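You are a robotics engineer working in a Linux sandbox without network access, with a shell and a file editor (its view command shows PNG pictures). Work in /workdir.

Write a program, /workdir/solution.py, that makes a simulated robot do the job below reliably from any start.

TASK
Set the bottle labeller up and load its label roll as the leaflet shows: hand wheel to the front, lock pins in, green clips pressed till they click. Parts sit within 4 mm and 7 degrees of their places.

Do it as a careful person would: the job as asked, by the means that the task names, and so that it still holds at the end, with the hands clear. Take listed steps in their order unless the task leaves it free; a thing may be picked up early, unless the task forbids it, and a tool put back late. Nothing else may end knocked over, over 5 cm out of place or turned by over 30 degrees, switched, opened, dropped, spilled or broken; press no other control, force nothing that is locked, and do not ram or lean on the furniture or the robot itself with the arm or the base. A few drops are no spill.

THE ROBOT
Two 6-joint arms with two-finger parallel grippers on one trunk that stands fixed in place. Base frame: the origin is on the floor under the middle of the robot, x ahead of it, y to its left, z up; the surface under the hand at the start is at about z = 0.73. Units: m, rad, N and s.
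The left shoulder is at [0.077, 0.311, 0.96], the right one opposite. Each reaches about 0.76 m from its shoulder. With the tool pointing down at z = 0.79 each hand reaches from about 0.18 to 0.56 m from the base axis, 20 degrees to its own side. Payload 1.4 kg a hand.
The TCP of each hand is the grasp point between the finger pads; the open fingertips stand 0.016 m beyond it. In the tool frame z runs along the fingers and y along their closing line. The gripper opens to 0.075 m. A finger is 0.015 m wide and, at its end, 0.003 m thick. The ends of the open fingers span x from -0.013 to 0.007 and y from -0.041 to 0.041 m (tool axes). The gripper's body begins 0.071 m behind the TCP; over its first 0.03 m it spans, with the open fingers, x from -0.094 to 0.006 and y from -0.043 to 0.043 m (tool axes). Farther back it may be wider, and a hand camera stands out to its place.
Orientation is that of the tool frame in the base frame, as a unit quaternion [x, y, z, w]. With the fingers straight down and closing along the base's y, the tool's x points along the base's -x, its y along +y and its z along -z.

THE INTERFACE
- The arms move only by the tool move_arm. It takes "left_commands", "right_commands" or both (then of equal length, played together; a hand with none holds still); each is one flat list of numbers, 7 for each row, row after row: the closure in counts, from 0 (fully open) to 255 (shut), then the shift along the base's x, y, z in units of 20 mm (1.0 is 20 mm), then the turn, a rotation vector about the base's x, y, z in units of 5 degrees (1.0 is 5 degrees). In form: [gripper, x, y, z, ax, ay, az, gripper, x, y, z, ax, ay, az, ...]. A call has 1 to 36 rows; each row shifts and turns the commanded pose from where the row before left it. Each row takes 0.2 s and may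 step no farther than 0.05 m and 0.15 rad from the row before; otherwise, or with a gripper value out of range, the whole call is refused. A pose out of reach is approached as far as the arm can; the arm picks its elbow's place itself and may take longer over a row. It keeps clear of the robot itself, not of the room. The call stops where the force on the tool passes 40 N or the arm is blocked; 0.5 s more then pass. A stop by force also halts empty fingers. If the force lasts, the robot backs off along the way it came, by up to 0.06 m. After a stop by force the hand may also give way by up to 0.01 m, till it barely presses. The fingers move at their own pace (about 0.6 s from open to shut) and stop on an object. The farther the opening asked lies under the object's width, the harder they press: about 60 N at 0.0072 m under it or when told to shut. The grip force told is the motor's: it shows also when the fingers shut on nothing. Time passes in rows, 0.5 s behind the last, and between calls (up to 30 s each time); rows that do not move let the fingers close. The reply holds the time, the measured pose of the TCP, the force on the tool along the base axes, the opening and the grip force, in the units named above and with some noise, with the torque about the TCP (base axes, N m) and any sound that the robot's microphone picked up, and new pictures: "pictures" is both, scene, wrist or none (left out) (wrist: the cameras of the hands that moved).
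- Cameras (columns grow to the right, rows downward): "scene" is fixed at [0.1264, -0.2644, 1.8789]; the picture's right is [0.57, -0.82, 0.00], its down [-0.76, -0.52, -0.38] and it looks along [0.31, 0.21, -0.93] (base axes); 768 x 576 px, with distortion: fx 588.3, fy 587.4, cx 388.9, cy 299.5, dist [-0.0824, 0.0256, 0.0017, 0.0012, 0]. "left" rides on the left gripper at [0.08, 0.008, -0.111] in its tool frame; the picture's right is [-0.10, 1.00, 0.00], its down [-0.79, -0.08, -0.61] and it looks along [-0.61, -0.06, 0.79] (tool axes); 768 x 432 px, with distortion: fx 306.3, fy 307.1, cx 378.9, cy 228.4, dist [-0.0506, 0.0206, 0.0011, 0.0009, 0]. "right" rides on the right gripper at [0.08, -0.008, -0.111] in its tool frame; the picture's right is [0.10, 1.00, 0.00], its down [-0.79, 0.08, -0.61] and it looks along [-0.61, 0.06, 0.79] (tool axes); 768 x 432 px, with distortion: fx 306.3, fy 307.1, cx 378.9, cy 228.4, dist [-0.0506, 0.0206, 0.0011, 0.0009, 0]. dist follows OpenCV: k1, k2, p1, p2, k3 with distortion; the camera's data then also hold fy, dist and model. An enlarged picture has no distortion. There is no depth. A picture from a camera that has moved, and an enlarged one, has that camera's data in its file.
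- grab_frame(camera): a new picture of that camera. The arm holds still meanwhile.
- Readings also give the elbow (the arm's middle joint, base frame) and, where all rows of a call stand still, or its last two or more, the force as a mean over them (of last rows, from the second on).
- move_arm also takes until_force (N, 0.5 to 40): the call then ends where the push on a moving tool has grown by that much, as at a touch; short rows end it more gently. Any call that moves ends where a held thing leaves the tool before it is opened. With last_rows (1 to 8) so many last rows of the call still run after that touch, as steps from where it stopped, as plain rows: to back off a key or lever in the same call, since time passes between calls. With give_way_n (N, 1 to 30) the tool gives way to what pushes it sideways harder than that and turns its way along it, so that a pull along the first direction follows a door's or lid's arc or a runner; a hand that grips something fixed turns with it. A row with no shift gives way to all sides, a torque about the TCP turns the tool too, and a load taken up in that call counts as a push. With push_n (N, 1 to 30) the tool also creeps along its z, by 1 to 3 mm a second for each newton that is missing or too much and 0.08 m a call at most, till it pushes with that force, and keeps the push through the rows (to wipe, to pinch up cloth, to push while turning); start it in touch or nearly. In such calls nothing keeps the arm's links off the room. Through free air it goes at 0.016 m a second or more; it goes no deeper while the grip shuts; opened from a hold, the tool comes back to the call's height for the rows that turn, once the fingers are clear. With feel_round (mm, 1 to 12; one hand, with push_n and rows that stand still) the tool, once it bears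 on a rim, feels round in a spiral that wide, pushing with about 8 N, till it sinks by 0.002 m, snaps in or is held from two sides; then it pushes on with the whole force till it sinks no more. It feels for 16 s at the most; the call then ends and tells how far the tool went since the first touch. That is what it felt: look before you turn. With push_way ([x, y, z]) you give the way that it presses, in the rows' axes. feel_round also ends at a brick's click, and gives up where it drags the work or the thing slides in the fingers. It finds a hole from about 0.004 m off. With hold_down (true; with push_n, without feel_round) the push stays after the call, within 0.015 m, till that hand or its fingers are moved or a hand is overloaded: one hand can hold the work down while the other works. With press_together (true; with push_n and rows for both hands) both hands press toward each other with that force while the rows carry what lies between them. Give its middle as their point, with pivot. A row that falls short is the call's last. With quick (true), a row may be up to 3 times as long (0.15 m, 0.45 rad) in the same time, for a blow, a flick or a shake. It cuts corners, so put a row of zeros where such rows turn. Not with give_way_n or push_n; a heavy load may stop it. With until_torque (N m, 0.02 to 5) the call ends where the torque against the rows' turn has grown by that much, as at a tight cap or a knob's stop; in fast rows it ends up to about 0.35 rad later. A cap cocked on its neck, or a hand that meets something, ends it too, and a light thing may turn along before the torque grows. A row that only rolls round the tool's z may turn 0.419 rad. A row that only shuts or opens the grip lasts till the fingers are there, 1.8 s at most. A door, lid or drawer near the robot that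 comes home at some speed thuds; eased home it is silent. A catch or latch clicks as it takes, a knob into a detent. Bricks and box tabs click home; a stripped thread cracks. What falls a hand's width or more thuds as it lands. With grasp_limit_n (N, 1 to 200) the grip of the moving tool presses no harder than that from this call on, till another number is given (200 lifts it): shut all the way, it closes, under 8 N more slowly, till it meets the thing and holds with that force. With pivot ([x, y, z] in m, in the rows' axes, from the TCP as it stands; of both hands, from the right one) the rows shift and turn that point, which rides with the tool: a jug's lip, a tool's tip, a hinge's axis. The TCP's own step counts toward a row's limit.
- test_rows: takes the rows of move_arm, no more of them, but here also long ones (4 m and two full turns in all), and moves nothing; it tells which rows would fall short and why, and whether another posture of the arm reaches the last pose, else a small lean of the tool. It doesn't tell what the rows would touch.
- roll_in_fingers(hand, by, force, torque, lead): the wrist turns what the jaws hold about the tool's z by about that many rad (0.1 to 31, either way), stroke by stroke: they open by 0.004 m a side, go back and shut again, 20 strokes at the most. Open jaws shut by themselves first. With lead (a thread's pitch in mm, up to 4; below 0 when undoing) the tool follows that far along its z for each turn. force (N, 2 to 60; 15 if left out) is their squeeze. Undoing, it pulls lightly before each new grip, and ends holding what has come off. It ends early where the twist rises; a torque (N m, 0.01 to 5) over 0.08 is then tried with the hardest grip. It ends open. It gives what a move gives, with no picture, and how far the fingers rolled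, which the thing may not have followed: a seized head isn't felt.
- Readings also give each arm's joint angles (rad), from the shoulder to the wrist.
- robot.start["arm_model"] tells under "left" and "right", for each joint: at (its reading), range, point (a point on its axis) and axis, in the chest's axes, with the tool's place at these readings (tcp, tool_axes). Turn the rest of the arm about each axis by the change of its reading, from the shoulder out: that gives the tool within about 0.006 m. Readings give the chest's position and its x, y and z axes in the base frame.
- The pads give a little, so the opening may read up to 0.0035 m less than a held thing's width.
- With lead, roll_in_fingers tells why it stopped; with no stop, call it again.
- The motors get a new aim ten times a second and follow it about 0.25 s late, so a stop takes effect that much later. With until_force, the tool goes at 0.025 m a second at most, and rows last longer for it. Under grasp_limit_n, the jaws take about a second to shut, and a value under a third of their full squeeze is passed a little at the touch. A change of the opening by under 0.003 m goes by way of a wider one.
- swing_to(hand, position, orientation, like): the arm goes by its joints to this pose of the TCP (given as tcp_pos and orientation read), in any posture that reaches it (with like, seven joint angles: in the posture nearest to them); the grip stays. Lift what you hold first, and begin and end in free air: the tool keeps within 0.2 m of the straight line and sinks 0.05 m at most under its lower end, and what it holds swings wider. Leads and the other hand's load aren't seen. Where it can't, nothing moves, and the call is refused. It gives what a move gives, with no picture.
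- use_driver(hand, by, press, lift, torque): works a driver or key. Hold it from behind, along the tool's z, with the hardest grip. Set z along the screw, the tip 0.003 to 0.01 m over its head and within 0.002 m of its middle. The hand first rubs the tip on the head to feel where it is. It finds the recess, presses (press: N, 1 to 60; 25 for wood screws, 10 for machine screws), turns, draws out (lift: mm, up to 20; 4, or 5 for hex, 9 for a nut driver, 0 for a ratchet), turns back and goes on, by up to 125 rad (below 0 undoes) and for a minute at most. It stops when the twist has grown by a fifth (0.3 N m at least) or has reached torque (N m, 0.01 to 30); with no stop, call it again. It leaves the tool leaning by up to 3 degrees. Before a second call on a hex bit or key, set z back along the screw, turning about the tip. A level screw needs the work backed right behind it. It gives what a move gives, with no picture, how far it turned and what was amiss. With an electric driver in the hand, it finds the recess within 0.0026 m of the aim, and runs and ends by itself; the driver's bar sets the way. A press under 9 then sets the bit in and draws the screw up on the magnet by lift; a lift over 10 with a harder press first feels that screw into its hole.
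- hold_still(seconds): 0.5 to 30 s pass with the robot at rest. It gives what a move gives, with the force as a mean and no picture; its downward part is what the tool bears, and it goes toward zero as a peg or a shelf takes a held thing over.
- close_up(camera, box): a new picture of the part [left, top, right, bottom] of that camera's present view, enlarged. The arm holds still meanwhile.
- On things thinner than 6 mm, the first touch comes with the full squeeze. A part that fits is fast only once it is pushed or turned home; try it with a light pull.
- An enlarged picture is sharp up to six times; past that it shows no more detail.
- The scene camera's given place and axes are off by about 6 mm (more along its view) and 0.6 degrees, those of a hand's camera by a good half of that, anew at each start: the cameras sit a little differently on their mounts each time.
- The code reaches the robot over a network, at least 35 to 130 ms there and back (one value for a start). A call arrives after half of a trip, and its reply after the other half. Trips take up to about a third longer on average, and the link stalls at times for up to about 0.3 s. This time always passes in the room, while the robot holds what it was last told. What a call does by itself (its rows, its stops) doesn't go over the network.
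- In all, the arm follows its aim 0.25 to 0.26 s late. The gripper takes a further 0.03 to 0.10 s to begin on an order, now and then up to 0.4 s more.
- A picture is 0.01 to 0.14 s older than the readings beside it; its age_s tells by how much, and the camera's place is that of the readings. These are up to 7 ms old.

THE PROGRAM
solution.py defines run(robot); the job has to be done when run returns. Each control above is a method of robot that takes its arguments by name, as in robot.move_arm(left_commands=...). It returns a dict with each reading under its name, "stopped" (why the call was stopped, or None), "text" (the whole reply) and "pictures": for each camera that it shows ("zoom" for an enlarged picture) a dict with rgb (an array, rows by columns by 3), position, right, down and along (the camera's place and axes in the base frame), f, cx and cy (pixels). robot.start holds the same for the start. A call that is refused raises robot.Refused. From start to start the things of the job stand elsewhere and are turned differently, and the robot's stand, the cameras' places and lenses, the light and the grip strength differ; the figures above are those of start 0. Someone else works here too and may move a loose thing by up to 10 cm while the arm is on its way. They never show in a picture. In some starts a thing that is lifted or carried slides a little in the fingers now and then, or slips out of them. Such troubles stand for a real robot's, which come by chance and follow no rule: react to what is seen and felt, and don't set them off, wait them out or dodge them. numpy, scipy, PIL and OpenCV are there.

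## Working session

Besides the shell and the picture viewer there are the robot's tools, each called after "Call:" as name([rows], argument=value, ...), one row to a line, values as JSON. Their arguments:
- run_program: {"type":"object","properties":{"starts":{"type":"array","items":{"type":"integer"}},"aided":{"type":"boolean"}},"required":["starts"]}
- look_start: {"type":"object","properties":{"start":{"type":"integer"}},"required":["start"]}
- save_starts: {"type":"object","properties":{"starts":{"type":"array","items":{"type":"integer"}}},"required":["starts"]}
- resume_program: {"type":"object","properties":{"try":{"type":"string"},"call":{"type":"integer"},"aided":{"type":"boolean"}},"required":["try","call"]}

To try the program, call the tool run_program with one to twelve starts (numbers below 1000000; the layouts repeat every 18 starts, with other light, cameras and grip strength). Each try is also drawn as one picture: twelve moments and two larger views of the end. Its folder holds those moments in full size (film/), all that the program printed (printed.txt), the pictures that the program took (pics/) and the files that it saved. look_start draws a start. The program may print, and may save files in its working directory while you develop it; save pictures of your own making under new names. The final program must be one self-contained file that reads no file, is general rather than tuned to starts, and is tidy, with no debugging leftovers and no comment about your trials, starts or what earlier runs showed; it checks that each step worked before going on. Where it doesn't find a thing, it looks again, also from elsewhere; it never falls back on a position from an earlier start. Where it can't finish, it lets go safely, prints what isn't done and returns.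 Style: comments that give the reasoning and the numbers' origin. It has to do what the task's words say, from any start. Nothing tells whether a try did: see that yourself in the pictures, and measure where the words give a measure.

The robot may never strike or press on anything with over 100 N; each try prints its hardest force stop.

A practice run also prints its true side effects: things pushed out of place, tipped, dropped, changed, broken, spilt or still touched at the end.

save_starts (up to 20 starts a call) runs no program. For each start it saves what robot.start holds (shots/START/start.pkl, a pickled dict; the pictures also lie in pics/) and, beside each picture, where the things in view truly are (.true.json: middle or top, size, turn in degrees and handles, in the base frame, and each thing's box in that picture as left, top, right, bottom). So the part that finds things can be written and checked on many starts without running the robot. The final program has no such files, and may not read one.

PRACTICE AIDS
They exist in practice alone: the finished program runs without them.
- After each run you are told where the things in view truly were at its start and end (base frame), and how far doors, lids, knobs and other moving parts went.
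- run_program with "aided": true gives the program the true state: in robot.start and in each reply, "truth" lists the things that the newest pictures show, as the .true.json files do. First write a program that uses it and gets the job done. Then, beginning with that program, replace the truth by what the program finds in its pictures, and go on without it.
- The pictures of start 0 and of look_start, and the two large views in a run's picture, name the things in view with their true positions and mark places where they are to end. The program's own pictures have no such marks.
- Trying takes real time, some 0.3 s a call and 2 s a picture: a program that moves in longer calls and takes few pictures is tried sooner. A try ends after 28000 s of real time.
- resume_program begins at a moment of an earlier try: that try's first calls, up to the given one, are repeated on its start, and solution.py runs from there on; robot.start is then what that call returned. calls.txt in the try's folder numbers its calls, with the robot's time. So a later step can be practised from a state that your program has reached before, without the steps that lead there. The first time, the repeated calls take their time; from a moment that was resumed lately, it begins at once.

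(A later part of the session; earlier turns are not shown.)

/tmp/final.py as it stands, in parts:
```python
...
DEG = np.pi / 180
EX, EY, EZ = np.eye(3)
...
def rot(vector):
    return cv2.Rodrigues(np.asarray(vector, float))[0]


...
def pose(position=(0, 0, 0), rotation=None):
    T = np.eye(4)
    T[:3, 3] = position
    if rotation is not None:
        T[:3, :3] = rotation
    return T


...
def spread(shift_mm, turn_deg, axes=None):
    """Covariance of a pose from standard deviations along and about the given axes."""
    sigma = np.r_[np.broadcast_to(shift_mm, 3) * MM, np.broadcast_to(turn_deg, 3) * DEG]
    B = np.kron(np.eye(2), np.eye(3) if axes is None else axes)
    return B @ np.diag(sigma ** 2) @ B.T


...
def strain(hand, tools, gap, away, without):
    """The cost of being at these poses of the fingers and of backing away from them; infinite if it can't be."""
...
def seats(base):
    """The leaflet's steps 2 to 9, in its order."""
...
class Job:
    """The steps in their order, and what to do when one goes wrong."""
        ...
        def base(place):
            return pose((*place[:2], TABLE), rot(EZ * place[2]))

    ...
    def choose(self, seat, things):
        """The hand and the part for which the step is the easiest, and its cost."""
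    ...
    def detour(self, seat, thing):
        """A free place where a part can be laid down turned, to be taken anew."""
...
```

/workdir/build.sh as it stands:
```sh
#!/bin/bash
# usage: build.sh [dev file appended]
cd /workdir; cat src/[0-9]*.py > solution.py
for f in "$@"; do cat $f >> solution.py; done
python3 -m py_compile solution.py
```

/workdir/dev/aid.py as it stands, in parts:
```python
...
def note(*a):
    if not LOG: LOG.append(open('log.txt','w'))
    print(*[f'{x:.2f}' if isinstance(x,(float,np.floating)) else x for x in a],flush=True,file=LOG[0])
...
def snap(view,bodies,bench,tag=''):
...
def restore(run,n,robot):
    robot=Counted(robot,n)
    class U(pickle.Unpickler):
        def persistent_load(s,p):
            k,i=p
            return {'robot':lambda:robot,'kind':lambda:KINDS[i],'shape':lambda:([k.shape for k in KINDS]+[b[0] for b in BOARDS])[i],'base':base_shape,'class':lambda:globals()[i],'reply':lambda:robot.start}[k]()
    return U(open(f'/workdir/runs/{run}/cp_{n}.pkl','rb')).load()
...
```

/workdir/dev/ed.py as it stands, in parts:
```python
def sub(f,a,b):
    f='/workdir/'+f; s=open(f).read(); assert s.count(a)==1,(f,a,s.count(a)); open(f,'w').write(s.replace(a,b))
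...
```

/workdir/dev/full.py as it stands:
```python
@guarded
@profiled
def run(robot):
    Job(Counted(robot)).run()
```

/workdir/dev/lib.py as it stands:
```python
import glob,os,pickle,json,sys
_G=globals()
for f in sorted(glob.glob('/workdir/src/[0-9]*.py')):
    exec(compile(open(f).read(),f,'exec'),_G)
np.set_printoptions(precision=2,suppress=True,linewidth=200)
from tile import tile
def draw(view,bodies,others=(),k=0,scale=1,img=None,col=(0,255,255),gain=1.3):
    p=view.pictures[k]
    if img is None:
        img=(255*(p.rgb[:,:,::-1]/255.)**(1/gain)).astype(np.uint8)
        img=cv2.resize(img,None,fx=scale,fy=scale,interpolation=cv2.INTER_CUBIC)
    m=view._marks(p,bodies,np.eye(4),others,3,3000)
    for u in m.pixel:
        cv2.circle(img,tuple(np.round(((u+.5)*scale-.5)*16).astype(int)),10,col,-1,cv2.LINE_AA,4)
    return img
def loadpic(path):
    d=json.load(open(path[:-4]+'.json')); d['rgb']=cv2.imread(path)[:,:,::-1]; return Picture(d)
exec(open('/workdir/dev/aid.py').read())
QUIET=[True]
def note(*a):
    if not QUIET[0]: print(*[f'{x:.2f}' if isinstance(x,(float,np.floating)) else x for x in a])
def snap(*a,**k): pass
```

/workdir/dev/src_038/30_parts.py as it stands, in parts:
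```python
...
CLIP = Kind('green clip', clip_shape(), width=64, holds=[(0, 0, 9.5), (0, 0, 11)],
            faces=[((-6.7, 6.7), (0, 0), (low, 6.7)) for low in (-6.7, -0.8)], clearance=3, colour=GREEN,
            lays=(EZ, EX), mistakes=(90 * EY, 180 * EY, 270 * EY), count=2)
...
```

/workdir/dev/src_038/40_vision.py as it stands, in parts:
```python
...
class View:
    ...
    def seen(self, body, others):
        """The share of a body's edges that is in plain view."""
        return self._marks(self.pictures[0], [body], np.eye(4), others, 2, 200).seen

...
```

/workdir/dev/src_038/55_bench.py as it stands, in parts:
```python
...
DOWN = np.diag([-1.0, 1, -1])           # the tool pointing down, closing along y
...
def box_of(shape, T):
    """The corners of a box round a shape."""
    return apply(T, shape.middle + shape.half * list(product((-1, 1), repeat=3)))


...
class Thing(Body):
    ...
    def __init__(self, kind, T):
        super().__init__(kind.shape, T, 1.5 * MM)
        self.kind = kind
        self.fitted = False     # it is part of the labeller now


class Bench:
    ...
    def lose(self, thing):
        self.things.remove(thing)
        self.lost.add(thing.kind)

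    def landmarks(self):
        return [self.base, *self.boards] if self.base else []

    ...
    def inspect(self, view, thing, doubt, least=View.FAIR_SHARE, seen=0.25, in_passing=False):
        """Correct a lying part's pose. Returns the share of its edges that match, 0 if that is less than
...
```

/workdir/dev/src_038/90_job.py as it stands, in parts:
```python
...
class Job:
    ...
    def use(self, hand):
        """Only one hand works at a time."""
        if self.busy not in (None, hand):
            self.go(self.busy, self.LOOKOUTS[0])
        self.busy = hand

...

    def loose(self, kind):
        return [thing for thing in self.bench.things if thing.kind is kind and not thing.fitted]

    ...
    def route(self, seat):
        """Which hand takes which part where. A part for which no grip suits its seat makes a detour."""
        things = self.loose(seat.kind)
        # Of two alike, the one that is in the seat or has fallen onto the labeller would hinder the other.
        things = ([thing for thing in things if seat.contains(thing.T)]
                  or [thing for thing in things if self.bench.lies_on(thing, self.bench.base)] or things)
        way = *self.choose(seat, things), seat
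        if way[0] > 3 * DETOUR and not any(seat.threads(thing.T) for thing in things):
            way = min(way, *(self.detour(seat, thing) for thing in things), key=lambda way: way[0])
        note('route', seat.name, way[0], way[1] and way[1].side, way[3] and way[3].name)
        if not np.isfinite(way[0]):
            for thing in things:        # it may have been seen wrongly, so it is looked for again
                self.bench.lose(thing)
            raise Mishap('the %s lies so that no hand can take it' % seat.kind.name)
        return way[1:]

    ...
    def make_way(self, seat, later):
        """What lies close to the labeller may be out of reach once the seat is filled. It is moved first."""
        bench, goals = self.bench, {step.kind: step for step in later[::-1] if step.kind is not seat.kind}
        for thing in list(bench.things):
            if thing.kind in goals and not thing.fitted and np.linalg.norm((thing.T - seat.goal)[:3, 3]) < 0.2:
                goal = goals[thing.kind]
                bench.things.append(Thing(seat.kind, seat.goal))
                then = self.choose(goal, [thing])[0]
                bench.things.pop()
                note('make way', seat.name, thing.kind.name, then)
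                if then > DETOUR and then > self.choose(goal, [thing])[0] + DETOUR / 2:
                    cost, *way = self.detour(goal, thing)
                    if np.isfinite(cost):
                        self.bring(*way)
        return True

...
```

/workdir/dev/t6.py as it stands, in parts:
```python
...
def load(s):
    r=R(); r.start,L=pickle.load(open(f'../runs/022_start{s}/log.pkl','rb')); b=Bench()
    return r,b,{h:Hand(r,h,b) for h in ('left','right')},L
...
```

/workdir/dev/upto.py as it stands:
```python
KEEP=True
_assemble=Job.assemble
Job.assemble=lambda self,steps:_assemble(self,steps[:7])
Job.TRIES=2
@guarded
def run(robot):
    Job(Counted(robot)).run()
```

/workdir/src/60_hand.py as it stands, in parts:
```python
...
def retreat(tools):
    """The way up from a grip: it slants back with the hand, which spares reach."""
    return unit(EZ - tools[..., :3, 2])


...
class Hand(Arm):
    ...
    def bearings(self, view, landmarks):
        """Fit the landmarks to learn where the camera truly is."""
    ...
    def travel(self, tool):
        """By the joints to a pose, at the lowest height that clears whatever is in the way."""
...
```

View /tmp/a.png

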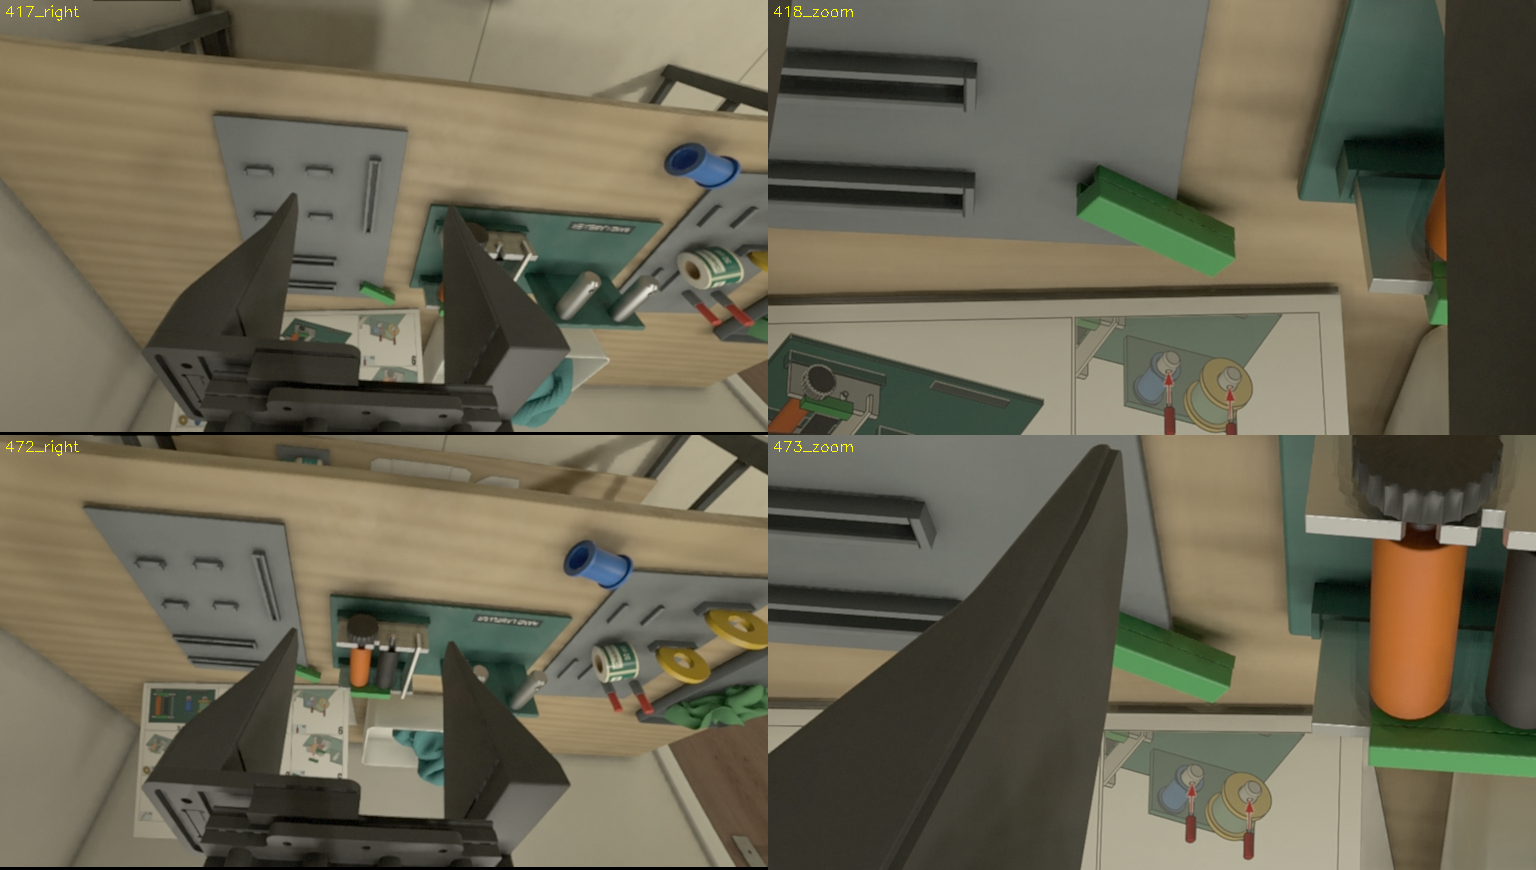

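```bash
cd /workdir/dev && cat > t34.py <<'E'
from lib import *
import time
class R: start=pickle.load(open('../shots/1/start.pkl','rb')); Refused=Exception
for n in (47,93,155,200,265,312):
  j=restore('041_start163',n,R()); b=j.bench
  for h in j.hands: h.held=None
  seat=seats(b.base.T)[6]
  thing=max([t for t in b.things if t.kind is CLIP],key=lambda t:t.T[0,3])
  if n==312: b.things.remove(min([t for t in b.things if t.kind is CLIP],key=lambda t:t.T[0,3]))
  off=b.base.T[:3,3]-(0.52,-0.025,.73)
  out=[]
  for yaw in (149,144,140):
    thing.T=pose(np.array([.614,-.247,.7455])+off,rot(EZ*yaw*DEG))
    out.append(j.choose(seat,[thing])[0])
  thing.T=pose(np.array([.614,-.247,.7455])+off,rot(EZ*149*DEG))
  print(n,off,out,j.detour(seat,thing)[0])
E
python3 t34.py; grep -n "def rests" -B2 -A12 ../src/30_parts.py; grep -n "def rank" -A32 ../src/40_vision.py
```

```text
47 [0. 0. 0.] [np.float64(0.6415131527164358), np.float64(0.8543515998434158), np.float64(1.7433033275659835)] 6.17359112699127
93 [0. 0. 0.] [np.float64(0.6500660381972979), np.float64(0.9532577814917904), np.float64(1.9486185295686957)] 6.163845824070793
155 [0. 0. 0.] [inf, inf, np.float64(13.037364192806043)] inf
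200 [0. 0. 0.] [np.float64(12.654157958554272), inf, np.float64(9.556931684790833)] inf
265 [0. 0. 0.] [inf, inf, inf] inf
312 [0. 0. 0.] [inf, inf, inf] inf
160-        return pose(-(self.shape.corners @ up).min() * EZ, rot(EZ * yaw * DEG) @ turn_between(up, EZ))
161-
162:    def rests(self):
163-        """All that look different, 15 degrees apart."""
164-        return [self.rest(up, yaw) for up in self.ups
165-                for yaw in range(0, 15 if up is self.axis else 180 if self.reversible and up is EZ else 360, 15)]
166-
167-
168-def round_face(x, z):
169-    """Where fingertips may lie on a round part: so near to its middle that it isn't squeezed out."""
170-    return [((-x, x), (0, 0), (-z, z))]
171-
172-
173-# A side plate is held edgewise, with a finger in each roller notch: so the fingers close along y as for all the
174-# other parts, and the camera faces the plate.
290:    def rank(self, shape, guesses, doubt, others):
291-        """The scores and poses that a search from each guess leads to, the best first."""
292-        found = [(*self.search([Body(shape, T)], doubt, others), T) for T in guesses]
293-        return sorted(((score, motion @ T) for motion, score, T in found), key=lambda row: -row[0])
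294-
295-    def locate(self, shape, rests, places, doubt, others=(), blur=4):
296-        """The pose of a large thing, most of which has to be in view; or None."""
297-        for _, T in self.rank(shape, self.seek(shape, rests, places, blur), doubt, others)[:2]:
298-            motion, _, share, count = self.refine([Body(shape, T)], doubt, others)
299-            note('locate', share, count, (motion @ T)[:3, 3] / MM)
300-            if share > self.FAIR_SHARE and count > 250:         # samples are 3 px apart: a picture's width of edges
301-                return motion @ T
302-        return None
303-
304-
```

```bash
cd /workdir && for r in 036 037 041; do for d in runs/${r}_start*; do grep -H "make way.*inf" $d/log.txt | sed 's/runs.//; s/.log.txt:make way//' | tr '\n' ';' | cut -c1-260; done; done | grep -v '^$' | sed 's/;0[0-9]*_start[0-9]*/;/g'; sed -n 100,165p src/30_parts.py; sed -n 173,200p src/30_parts.py
```

```text
036_start127 front side plate green clip inf;
036_start133 rear side plate green clip inf;
037_start136 front side plate green clip inf;
037_start145 front side plate green clip inf;
037_start146 rear side plate green clip inf;
037_start147 rear side plate green clip inf;
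041_start163 rear side plate green clip inf; black roller green clip inf; orange roller green clip inf;
041_start164 rear side plate green clip inf;

def roller_shape(colour, front, back):
    """The front end has a profile of its own; the rear axle ends at `back`."""
    collar = [(47, 7), (50.2, 7), (50.2, AXLE)]
    shape = Shape().lathe([(-47, 13.9), (47, 13.9)], colour=colour).lathe(collar + [(back, AXLE)])
    return shape.lathe(front + mirrored(collar)[:3])


def reel_shape(half, bores, colour=0):
    shape = Shape().lathe(mirrored(half), colour=colour)
    for side in (-1, 1):
        for radius in bores:
            shape.ring(EX * side * half[-1][0], 0, radius, (side, 0), (side, 0))
    return shape


def pin_shape():
    return Shape().lathe([(-4.3, 6.3), (29.4, 6.3)], axis=2, colour=RED).lathe([(-28, 3), (-4.3, 3)], axis=2)


def finger_shape(gap):
    """The fingers, in the tool frame, and the gripper's body behind them."""
    shape = Shape()
    # Cuts across a finger: z, x of its front and back, y of its inside and of its outside in front and behind.
    cuts = [(16, 6, -5.6, 0, 2.6, 2.6), (-10.2, 6.3, -27.9, 0.56, 7.1, 7.1), (-53.3, 6.7, -64.1, 3.1, 24.4, 13.6)]
    for side in (-1, 1):
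        rings = [np.array([(x, side * (gap / 2 + y), z)
                           for x, y in ((front, inner), (front, outer), (back, behind), (back, inner))])
                 for z, front, back, inner, outer, behind in cuts]
        for near, far in zip(rings, rings[1:]):
            normals = side * unit(np.cross(np.roll(far, -1, axis=0) - far, near - far))
            normals *= np.sign(normals[0] @ EX)
            for k in range(4):
                shape.line(near[k], far[k], normals[k], normals[k - 1])
                if near is rings[0]:
                    shape.line(near[k], near[(k + 1) % 4], normals[k], EZ)
            shape.solid(np.vstack([near, far]))
    return shape.block((-94, 7), (-gap / 2 - 24, gap / 2 + 24), (-101, cuts[-1][0]))


class Kind:
    """A kind of part. The fingers always close along its y."""

    def __init__(self, name, shape, width, holds, faces, clearance, colour=0, axis=None, reversible=True, lift=15,
                 ups=(EZ,), lays=None, mistakes=(), count=1, tints=None):
        self.name, self.shape, self.colour, self.count = name, shape, colour, count
        self.tints = {colour: 0.5} if tints is None else tints      # the least share of each colour in its face
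        self.width = width * MM                 # between the fingers
        self.holds = np.array(holds) * MM       # where the pads may lie when it is upright, the best place first
        self.faces = np.array(faces) * MM       # how far fingertips may reach when it isn't: spans of x, y and z
        self.clearance = clearance * MM         # on each side, between the open fingers and the part
        self.lift = lift * MM                   # straight up, to be out of its holder
        self.axis = axis                        # of a round part
        self.reversible = reversible            # the same after half a turn about z
        self.ups = ups                          # with which sides up it is looked for
        self.lays = ups if lays is None else lays       # and with which it may be laid down
        self.mistakes = [pose(rotation=rot(turn * DEG)) for turn in mistakes]       # turns that are hard to see

    def rest(self, up, yaw):
        """Its pose on a level floor at the origin."""
        return pose(-(self.shape.corners @ up).min() * EZ, rot(EZ * yaw * DEG) @ turn_between(up, EZ))

    def rests(self):
        """All that look different, 15 degrees apart."""
        return [self.rest(up, yaw) for up in self.ups
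                for yaw in range(0, 15 if up is self.axis else 180 if self.reversible and up is EZ else 360, 15)]
# A side plate is held edgewise, with a finger in each roller notch: so the fingers close along y as for all the
# other parts, and the camera faces the plate.
PLATE = Kind('side plate', plate_shape(), width=31, holds=[(0, -8, 23.5)], faces=[((-3.3, 3.3), (-8, -8), (11, 27))],
             clearance=3, reversible=False, ups=(EZ, EX, -EX), mistakes=(180 * EZ, 180 * EX, 180 * EY), count=2,
             tints={})
BLACK_ROLLER = Kind('black roller', roller_shape(BLACK, [(-65.5, AXLE)], 65.5), width=28,
                    holds=[(x, 0, z) for z in (1.5, 5) for x in (0, -14, 14)], faces=round_face(10, 9),
                    clearance=6, colour=BLACK, axis=EX)
# Its hand wheel is at -x, which is the labeller's front. It is held nearer to that heavy end.
ORANGE_ROLLER = Kind('orange roller', roller_shape(ORANGE, [(-79.5, 20.3), (-67.3, 20.3), (-67.3, AXLE)], 65.5),
                     width=28, holds=[(x, 0, z) for z in (1.5, 5) for x in (-8, 6, -20)], faces=round_face(10, 9),
                     clearance=6, colour=ORANGE, axis=EX, reversible=False, mistakes=(180 * EZ,))
PEEL = Kind('peel plate', peel_shape(), width=4, holds=[(0, 0, 10)], faces=[], clearance=8, ups=(EZ, EY), lays=(),
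            mistakes=(180 * EY,), tints={WHITE: 0.3})
CLIP = Kind('green clip', clip_shape(), width=64, holds=[(0, 0, 9.5), (0, 0, 11)],
            faces=[((-6.7, 6.7), (0, 0), (low, 6.7)) for low in (-6.7, -0.8)], clearance=3, colour=GREEN,
            lays=(EZ, EX), mistakes=(90 * EY, 180 * EY, 270 * EY), count=2)
DISC = Kind('guide disc', reel_shape([(3.7, 34)], [12.6], YELLOW), width=68, holds=[(-3.5, 0, 0)],
            faces=round_face(3, 9), clearance=3.5, colour=YELLOW, axis=EX, lift=18, ups=(EZ, EX), lays=(EX,), count=2)
ROLL = Kind('label roll', reel_shape([(19.8, 28.1)], [12.6, 15.1]), width=56, holds=[(-6, 0, 0)],
            faces=round_face(6, 7), clearance=8, colour=TEAL, axis=EX, ups=(EZ, EX), tints={TEAL: 0.05, WHITE: 0.12})
SPOOL = Kind('spool', reel_shape([(24, 16.2), (24, 20), (27.6, 20)], [12.6], BLUE), width=32,
             holds=[(-4, 0, 0), (-4, 0, 4.5)], faces=round_face(19, 7), clearance=7, colour=BLUE, axis=EX, ups=(EZ, EX))
PIN = Kind('lock pin', pin_shape(), width=13, holds=[(-1.5, 0, 22)], faces=[((-5.3, 5.3), (0, 0), (8, 22))],
           clearance=9, colour=RED, axis=EZ, reversible=False, lift=32, ups=(EX,), count=2)
KINDS = ORANGE_ROLLER, SPOOL, CLIP, DISC, PIN, BLACK_ROLLER, ROLL, PLATE, PEEL      # the easiest to see first

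# The boards, each with the parts that stand in its holders.
```

```bash
cd /workdir && cp -r src dev/src_041 && PYTHONPATH=dev python3 - <<'E'
from ed import *
sub('src/55_bench.py', """        self.fitted = False     # it is part of the labeller now
""", """        self.fitted = False     # it is part of the labeller now
        self.examined = False   # a hand has come close for the sake of seeing it
""")
sub('src/90_job.py', """    def loose(self, kind):
""", """    def examine(self, thing):
        \"\"\"From afar, a part that is turned looks much like one that is tilted, and may wrongly seem out of reach.
        So look at it from 10 cm. Returns whether it was seen.\"\"\"
        tools = np.array([pose(thing.T[:3, 3], rot(-EY * lean * DEG) @ DOWN) for lean in (15, 25, 35, 45)])
        tools[:, :3, 3] += 0.1 * retreat(tools)
        costs = np.array([strain(hand, tools, hand.SPAN, 0, ()) for hand in self.hands])
        side, lean = np.unravel_index(costs.argmin(), costs.shape)
        if np.isfinite(costs.min()):
            hand = self.hands[side]
            self.use(hand)
            hand.closure = 0
            hand.travel(tools[lean])
            view = hand.view(box_of(thing.shape, thing.T))
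            thing.examined = (hand.bearings(view, self.bench.landmarks())
                              and bool(self.bench.inspect(view, thing, spread(6, (5, 5, 10)), seen=0.6)))
            snap(view, [thing], self.bench)
        return thing.examined

    def loose(self, kind):
""")
sub('src/90_job.py', """            for thing in things:        # it may have been seen wrongly, so it is looked for again
                self.bench.lose(thing)
""", """            for thing in things:        # it may have been seen wrongly: it is looked at, or else for, again
                if thing.examined or not self.examine(thing):
                    self.bench.lose(thing)
""")
sub('src/90_job.py', """                note('make way', seat.name, thing.kind.name, then)
""", """                note('make way', seat.name, thing.kind.name, then)
                if np.isinf(then) and not thing.examined and self.examine(thing):
                    return False
""")
sub('src/90_job.py', """        \"\"\"What lies close to the labeller may be out of reach once the seat is filled. It is moved first.\"\"\"
""", """        \"\"\"What lies close to the labeller may be out of reach once the seat is filled. It is moved first.
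        Returns whether that is settled; after a closer look at a part it has to be weighed anew.\"\"\"
""")
E
grep -n "def fit" -A22 src/40_vision.py; grep -n "def search" -A40 src/40_vision.py; ./build.sh dev/aid.py dev/upto.py
```

```text
269:    def fit(self, bodies, covariance, others=(), pivot=None):
270-        """A search and then a refinement; `others` may hide the bodies."""
271-        start, _ = self.search(bodies, covariance, others, pivot)
272-        return self.refine(bodies, covariance, others, pivot, start)
273-
274-    def seek(self, shape, rests, places, blur=4):
275-        """The ten likeliest rough poses of a shape that lies in one of these ways and places."""
276-        picture, camera = self.pictures[0], self.camera
277-        found = []
278-        cells = np.unique(np.floor(places[:, :2] / 0.1), axis=0, return_inverse=True)[1].ravel()
279-        for cell in set(cells):         # within 10 cm the same edges are in view
280-            spots = places[cells == cell]
281-            middle = spots.mean(0)
282-            deltas = np.pad((spots - middle) @ camera[:3, :3], ((0, 0), (0, 3)))
283-            for rest in rests:
284-                marks = Marks(picture, camera, [Body(shape, shifted(rest, middle))], (), 3, 70)
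285-                if len(marks.point) >= 12:
286-                    scores = marks.scores(deltas, np.zeros(3), blur)
287-                    found.append((scores.max(), shifted(rest, spots[scores.argmax()])))
288-        return [T for score, T in sorted(found, key=lambda row: -row[0])[:10] if score > 0.45]
289-
290-    def rank(self, shape, guesses, doubt, others):
291-        """The scores and poses that a search from each guess leads to, the best first."""
205:    def search(self, bodies, covariance, others=(), pivot=None, picture=0):
206-        """The rigid motion of the bodies, within the covariance, that matches the picture best, and its
207-        score. Random trials are narrowed down as the edges are blurred less and less."""
208-        pivot, _, prior = self._frame(bodies, covariance, pivot)
209-        marks = self._marks(self.pictures[picture], bodies, np.eye(4), others, 3, 220)
210-        if len(marks.point) < 12:
211-            return np.eye(4), 0.0
212-        rng = np.random.default_rng(0)
213-        J = marks.jacobian(pivot)
214-        stiffness, weight = J.T @ J / len(J), np.linalg.inv(prior)
215-        wander = np.sqrt(np.trace(stiffness @ prior))
216-        blurs = [b for b in (9, 6, 4, 2.7) if b < wander / 1.5] + [1.8, 1.3]
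217-
218-        def rate(deltas, blur):
219-            return marks.scores(deltas, pivot, blur) - 0.003 * ((deltas @ weight) * deltas).sum(1)
220-
221-        best = rng.standard_normal((int(np.clip(80 * wander, 200, 2500)), 6)) @ np.linalg.cholesky(prior).T
222-        best[0] = 0
223-        best = best[np.argsort(-rate(best, blurs[0]))]
224-        for level, blur in enumerate(blurs):
225-            best = best[:max(24 >> level, 4)]
226-            root = np.linalg.cholesky(np.linalg.inv(2 * weight + stiffness * 8 / blur ** 2))
227-            for _ in range(4):
228-                trials = best[:, None] + rng.standard_normal((len(best), 24, 6)) @ root.T
229-                trials[:, 0] = best
230-                rates = rate(trials.reshape(-1, 6), blur).reshape(len(best), -1)
231-                best = trials[np.arange(len(best)), rates.argmax(1)][np.argsort(-rates.max(1))]
232-        # A few edges match anywhere, so what is mostly hidden scores less.
233-        return self.camera @ twist(best[0], pivot) @ inv(self.camera), float(rates.max()) * min(marks.seen / 0.6, 1)
234-
235-    def refine(self, bodies, covariance, others=(), pivot=None, start=None):
236-        """Robust least squares on the edges. Returns the motion, its covariance, the share of the samples
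237-        that lie on an edge, and their number."""
238-        pivot, B, prior = self._frame(bodies, covariance, pivot)
239-        # Blur and light make a thing look a little thicker or thinner. That is a seventh unknown, or it
240-        # would be taken for a change of distance.
241-        weight = block_diag(np.linalg.inv(prior), (0.15 * MM) ** -2)
242-        delta = np.zeros(6)
243-        if start is not None:
244-            motion = inv(self.camera) @ start @ self.camera
245-            delta = np.r_[apply(motion, pivot) - pivot, rotvec(motion[:3, :3])]
```

Call:
run_program(starts=[163,164], aided=true)

```text
start 163: the program ran to its end; ended at 656 s after 506 calls; force stops 0; side effects: none; picture: runs/042_start163/film.png
truly, at the start (base frame, m): yellow guide disc middle [0.389, 0.324, 0.772], turned -87.0 degrees; yellow guide disc middle [0.469, 0.327, 0.772], turned -87.0 degrees; label roll middle [0.488, 0.235, 0.767], turned -153.0 degrees; blue take-up spool middle [0.34, 0.108, 0.75], turned 167.0 degrees; red lock pin middle [0.578, 0.357, 0.77], turned -87.0 degrees; red lock pin middle [0.58, 0.302, 0.77], turned -87.0 degrees; side plate middle [0.55, -0.38, 0.765], turned -90.0 degrees; side plate middle [0.608, -0.38, 0.765], turned -90.0 degrees; orange drive roller middle [0.48, -0.449, 0.752], turned 155.0 degrees; black roller middle [0.351, -0.05, 0.744], turned 19.0 degrees; white peel plate middle [0.43, -0.273, 0.756], turned -90.0 degrees; green axle clip middle [0.55, -0.277, 0.745], turned -90.0 degrees; green axle clip middle [0.614, -0.247, 0.745], turned 59.0 degrees; reel board middle [0.496, 0.278, 0.748], turned -87.0 degrees; labeller base middle [0.52, -0.025, 0.782], turned -90.0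 degrees; roller board middle [0.49, -0.345, 0.74], turned -90.0 degrees
truly, at the end (base frame, m): yellow guide disc middle [0.389, 0.324, 0.772], turned -87.0 degrees; yellow guide disc middle [0.469, 0.327, 0.772], turned -87.0 degrees; label roll middle [0.488, 0.235, 0.767], turned -153.0 degrees; blue take-up spool middle [0.34, 0.108, 0.75], turned 167.0 degrees; red lock pin middle [0.578, 0.357, 0.77], turned -87.0 degrees; red lock pin middle [0.58, 0.302, 0.77], turned -87.0 degrees; side plate middle [0.575, -0.12, 0.768], turned -90.0 degrees; side plate middle [0.464, -0.12, 0.767], turned -90.0 degrees; orange drive roller middle [0.513, -0.148, 0.781], turned -90.0 degrees; black roller middle [0.52, -0.108, 0.781], turned -90.0 degrees; white peel plate middle [0.52, -0.075, 0.781], turned -90.0 degrees; green axle clip middle [0.464, -0.128, 0.797], turned -90.0 degrees; green axle clip middle [0.575, -0.128, 0.797], turned 90.0 degrees; pink cleaning cloth middle [0.43, 0.573, 0.755]; roller board middle [0.489, -0.345, 0.74], turned -90.0 degrees; reel board middle [0.496, 0.278, 0.748], turned -87.0 degrees

start 164: the program ran to its end; ended at 630 s after 502 calls; force stops 0; side effects: none; picture: runs/042_start164/film.png
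truly, at the start (base frame, m): yellow guide disc middle [0.387, 0.361, 0.772], turned -93.0 degrees; yellow guide disc middle [0.467, 0.357, 0.772], turned -93.0 degrees; label roll middle [0.424, 0.304, 0.766], turned -86.0 degrees; blue take-up spool middle [0.377, 0.05, 0.75], turned -58.0 degrees; red lock pin middle [0.578, 0.376, 0.77], turned -93.0 degrees; red lock pin middle [0.575, 0.321, 0.77], turned -93.0 degrees; side plate middle [0.539, -0.378, 0.765], turned -88.0 degrees; side plate middle [0.597, -0.376, 0.765], turned -88.0 degrees; orange drive roller middle [0.654, -0.415, 0.747], turned -2.0 degrees; black roller middle [0.452, -0.444, 0.752], turned 103.0 degrees; white peel plate middle [0.414, -0.276, 0.756], turned -88.0 degrees; green axle clip middle [0.534, -0.275, 0.745], turned -88.0 degrees; green axle clip middle [0.592, -0.273, 0.745], turned -88.0 degrees; pink cleaning cloth middle [0.43, 0.573, 0.755]; reel board middle [0.489, 0.305, 0.748], turned -93.0 degrees; washing tray middle [0.52, 0.57, 0.742], turned -90.0 degrees
truly, at the end (base frame, m): yellow guide disc middle [0.387, 0.361, 0.772], turned -93.0 degrees; yellow guide disc middle [0.467, 0.357, 0.772], turned -93.0 degrees; label roll middle [0.424, 0.304, 0.766], turned -86.0 degrees; blue take-up spool middle [0.377, 0.05, 0.75], turned -58.0 degrees; red lock pin middle [0.578, 0.376, 0.77], turned -93.0 degrees; red lock pin middle [0.575, 0.321, 0.77], turned -93.0 degrees; side plate middle [0.575, -0.12, 0.768], turned -90.0 degrees; side plate middle [0.464, -0.12, 0.767], turned -90.0 degrees; orange drive roller middle [0.513, -0.148, 0.781], turned -90.0 degrees; black roller middle [0.52, -0.108, 0.781], turned 90.0 degrees; white peel plate middle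 [0.519, -0.075, 0.781], turned -90.0 degrees; green axle clip middle [0.574, -0.128, 0.797], turned -90.0 degrees; green axle clip middle [0.464, -0.128, 0.797], turned -90.0 degrees; pink cleaning cloth middle [0.43, 0.573, 0.755]; roller board middle [0.477, -0.346, 0.74], turned -88.0 degrees; reel board middle [0.489, 0.305, 0.748], turned -93.0 degrees
```

```bash
cd /workdir && grep -E "make way|green clip|route|MISHAP" runs/042_start163/log.txt | head -30; echo; grep -E "make way|green clip|route|MISHAP" runs/042_start164/log.txt | head -12; echo; grep -B22 -A22 MISHAP runs/041_start161/log.txt | cut -c1-150
```

```text
sight green clip 0.64 seen 0.77 tint 0.62 0.04 [ 558.3 -310.3  745.5] [-0.2 -1.6 -1.2 -0.1  4.9 -0.4]
sight green clip 0.77 seen 0.57 tint 0.77 0.05 [ 559.8 -309.7  744.8] [ 0.1  1.6 -2.5  2.9  3.2  0.3]
FOUND green clip [ 553.7 -311.2  749.1] FALSE? 35
sight green clip 0.90 seen 0.48 tint 1.00 0.11 [ 628.2 -243.2  743. ] [ 0.5 -0.1 -0.1 -1.3  3.3  2.8]
FOUND green clip [ 628.2 -243.2  743. ] TRUE
make way rear side plate green clip inf
sight green clip 0.92 seen 0.83 tint 1.00 0.10 [ 559.7 -276.5  744.8] [ 5.9 34.7 -4.3 -6.2  0.5 -9.3]
make way rear side plate green clip 9.59
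make way rear side plate green clip inf
sight green clip 0.90 seen 0.85 tint 0.99 0.08 [ 623.4 -245.3  744.7] [-4.8 -2.2  1.7  6.4 -3.7 12.1]
route rear side plate 0.22 right rear side plate
sight green clip 0.86 seen 0.76 tint 0.99 0.01 [ 560.9 -275.   743.2] [ 2.2  1.6 -2.4 -0.8  0.8 -0.1]
make way front side plate black roller 0.07
make way front side plate peel plate 0.00
make way front side plate green clip 7.11
make way front side plate green clip inf
sight green clip 0.96 seen 0.87 tint 1.00 0.06 [ 623.6 -245.4  744.3] [ 1.4 -0.3 -1.1 -1.2 -0.3 -0.7]
sight green clip 0.94 seen 0.78 tint 0.20 0.00 [ 559.6 -276.5  744.1] [ 0.6 -0.3 -1.  -1.  -0.2 -1.1]
sight green clip 0.97 seen 0.87 tint 1.00 0.12 [ 623.4 -245.3  744.7] [ 0.8 -0.9 -0.3  0.3  0.4 -0.1]
sight green clip 0.97 seen 1.00 tint 0.80 0.06 [ 389.  -174.8  737.9] [ 2.1  0.6  0.4 -0.2 -0.6 -0.7]
FINAL place for the green clip [ 2.1  0.6  0.4 -0.2 -0.6 -0.7]
route front side plate 0.22 right front side plate
make way black roller peel plate 0.00
make way black roller green clip 6.78
make way black roller green clip 0.80
route black roller 0.07 right black roller
make way orange roller peel plate 0.00
make way orange roller green clip 6.09
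make way orange roller green clip 0.77
route orange roller 1.14 right orange roller

sight green clip 0.92 seen 1.00 tint 0.99 0.07 [ 598.5 -272.3  746.7] [ 2.2 -0.4 -1.   1.9  3.4  0.6]
FOUND green clip [ 598.5 -272.3  746.7] TRUE
sight green clip 0.93 seen 0.78 tint 1.00 0.07 [ 542.3 -275.1  744.6] [-0.9  0.  -0.5 -0.3  1.  -2. ]
FOUND green clip [ 541.6 -275.1  745.2] TRUE
make way rear side plate green clip 1.30
make way rear side plate green clip 1.29
route rear side plate 0.02 right rear side plate
sight green clip 0.92 seen 0.76 tint 0.99 0.01 [ 542.3 -273.9  744.1] [ 1.1  1.1 -1.1 -1.  -0.  -0.9]
make way front side plate peel plate 0.00
make way front side plate green clip 1.47
make way front side plate green clip 0.86
route front side plate 0.02 right front side plate

line up [ 2.3 -2.6 41.9 -0.8  0.3  0. ]
held 0 0.89 [ 0.1 -0.  -0.1  0.1 -0.  -0. ]
held 0.05 0.89 [ 0.1 -0.  -0.   0.1 -0.  -0. ]
bearings 0.88 665 [-0.5 -0.5 -0.3  0.   0.1 -0.1]
  snap 109
   truth-est [-4.8 -1.7  0.4] elbow 1.21
line up [ 2.  -0.8 30.1 -0.3  1.4  0. ]
engaged [ 0.7  0.2 21.7  0.4  2.  -0. ]
shoved 14 0 0 1.5 [-1.8 -1.4  6.6 -0.5  0.9  0. ]
shoved 0 0 0 1.5 [-2.3 -1.  -0.  -0.6  0.8  0. ]
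shoved -2 0 0 2.0 [-2.6 -1.3 -1.8 -0.7  0.7  0. ]
held 0 0.97 [-0.   0.3  0.1  0.4 -0.   0. ]
bearings 0.85 713 [ 2.5  1.8 -0.5 -0.   0.   0.3]
  snap 110
   truth-est [-5.5 -1.3 -0.1] elbow 1.32
seen [ 0.7  0.8 -0.4 -0.5  0.5  0. ]
fingers 0.95 [-1.4 -0.3  1.6]
bearings 0.85 914 [ 0.5  0.3 -1.   0.1 -0.  -0.3]
ways [49]
sight lock pin 0.92 seen 0.57 tint 1.00 0.00 [486.9 -87.5 829.2] [-0.9  1.  -2.3  1.3  7.5  0. ]
  snap 111
FINAL right lock pin [-0.9  1.  -2.3  1.3  7.5  0. ]
MISHAP right lock pin the lock pin did not stay in its place
== checkpoint m_right_lock_pin call 758 t 932.90 cpu 189 07:29:06
route right lock pin 0.52 right right lock pin
plan 0.02 30.00
fingers 0.95 [-3.7  1.1  1.2]
bearings 0.83 1018 [ 0.3 -5.1  0.3 -0.1 -0.5  0.9]
ways [49]
sight lock pin 0.90 seen 0.69 tint 0.99 0.00 [484.7 -87.7 831.1] [-2.2 -0.1  1.9 -0.7 -3.9  0. ]
  snap 112
plan 0.02 30.00
fingers 0.95 [-3.7  1.2  1.2]
bearings 0.84 964 [-0.  -0.8 -0.1 -0.1  0.  -0.2]
ways [50]
sight lock pin 0.89 seen 0.66 tint 1.00 0.00 [485.1 -87.6 831.1] [ 0.4  0.1 -0.1  0.3  0.9 -0. ]
  snap 113
== checkpoint p_right_lock_pin call 765 t 951.30 cpu 193 07:29:23
```

```bash
cd /workdir && python3 dev/strip.py /tmp/final.py && ./build.sh dev/aid.py dev/full.py
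```

```text
undefined set()
2173 lines
```

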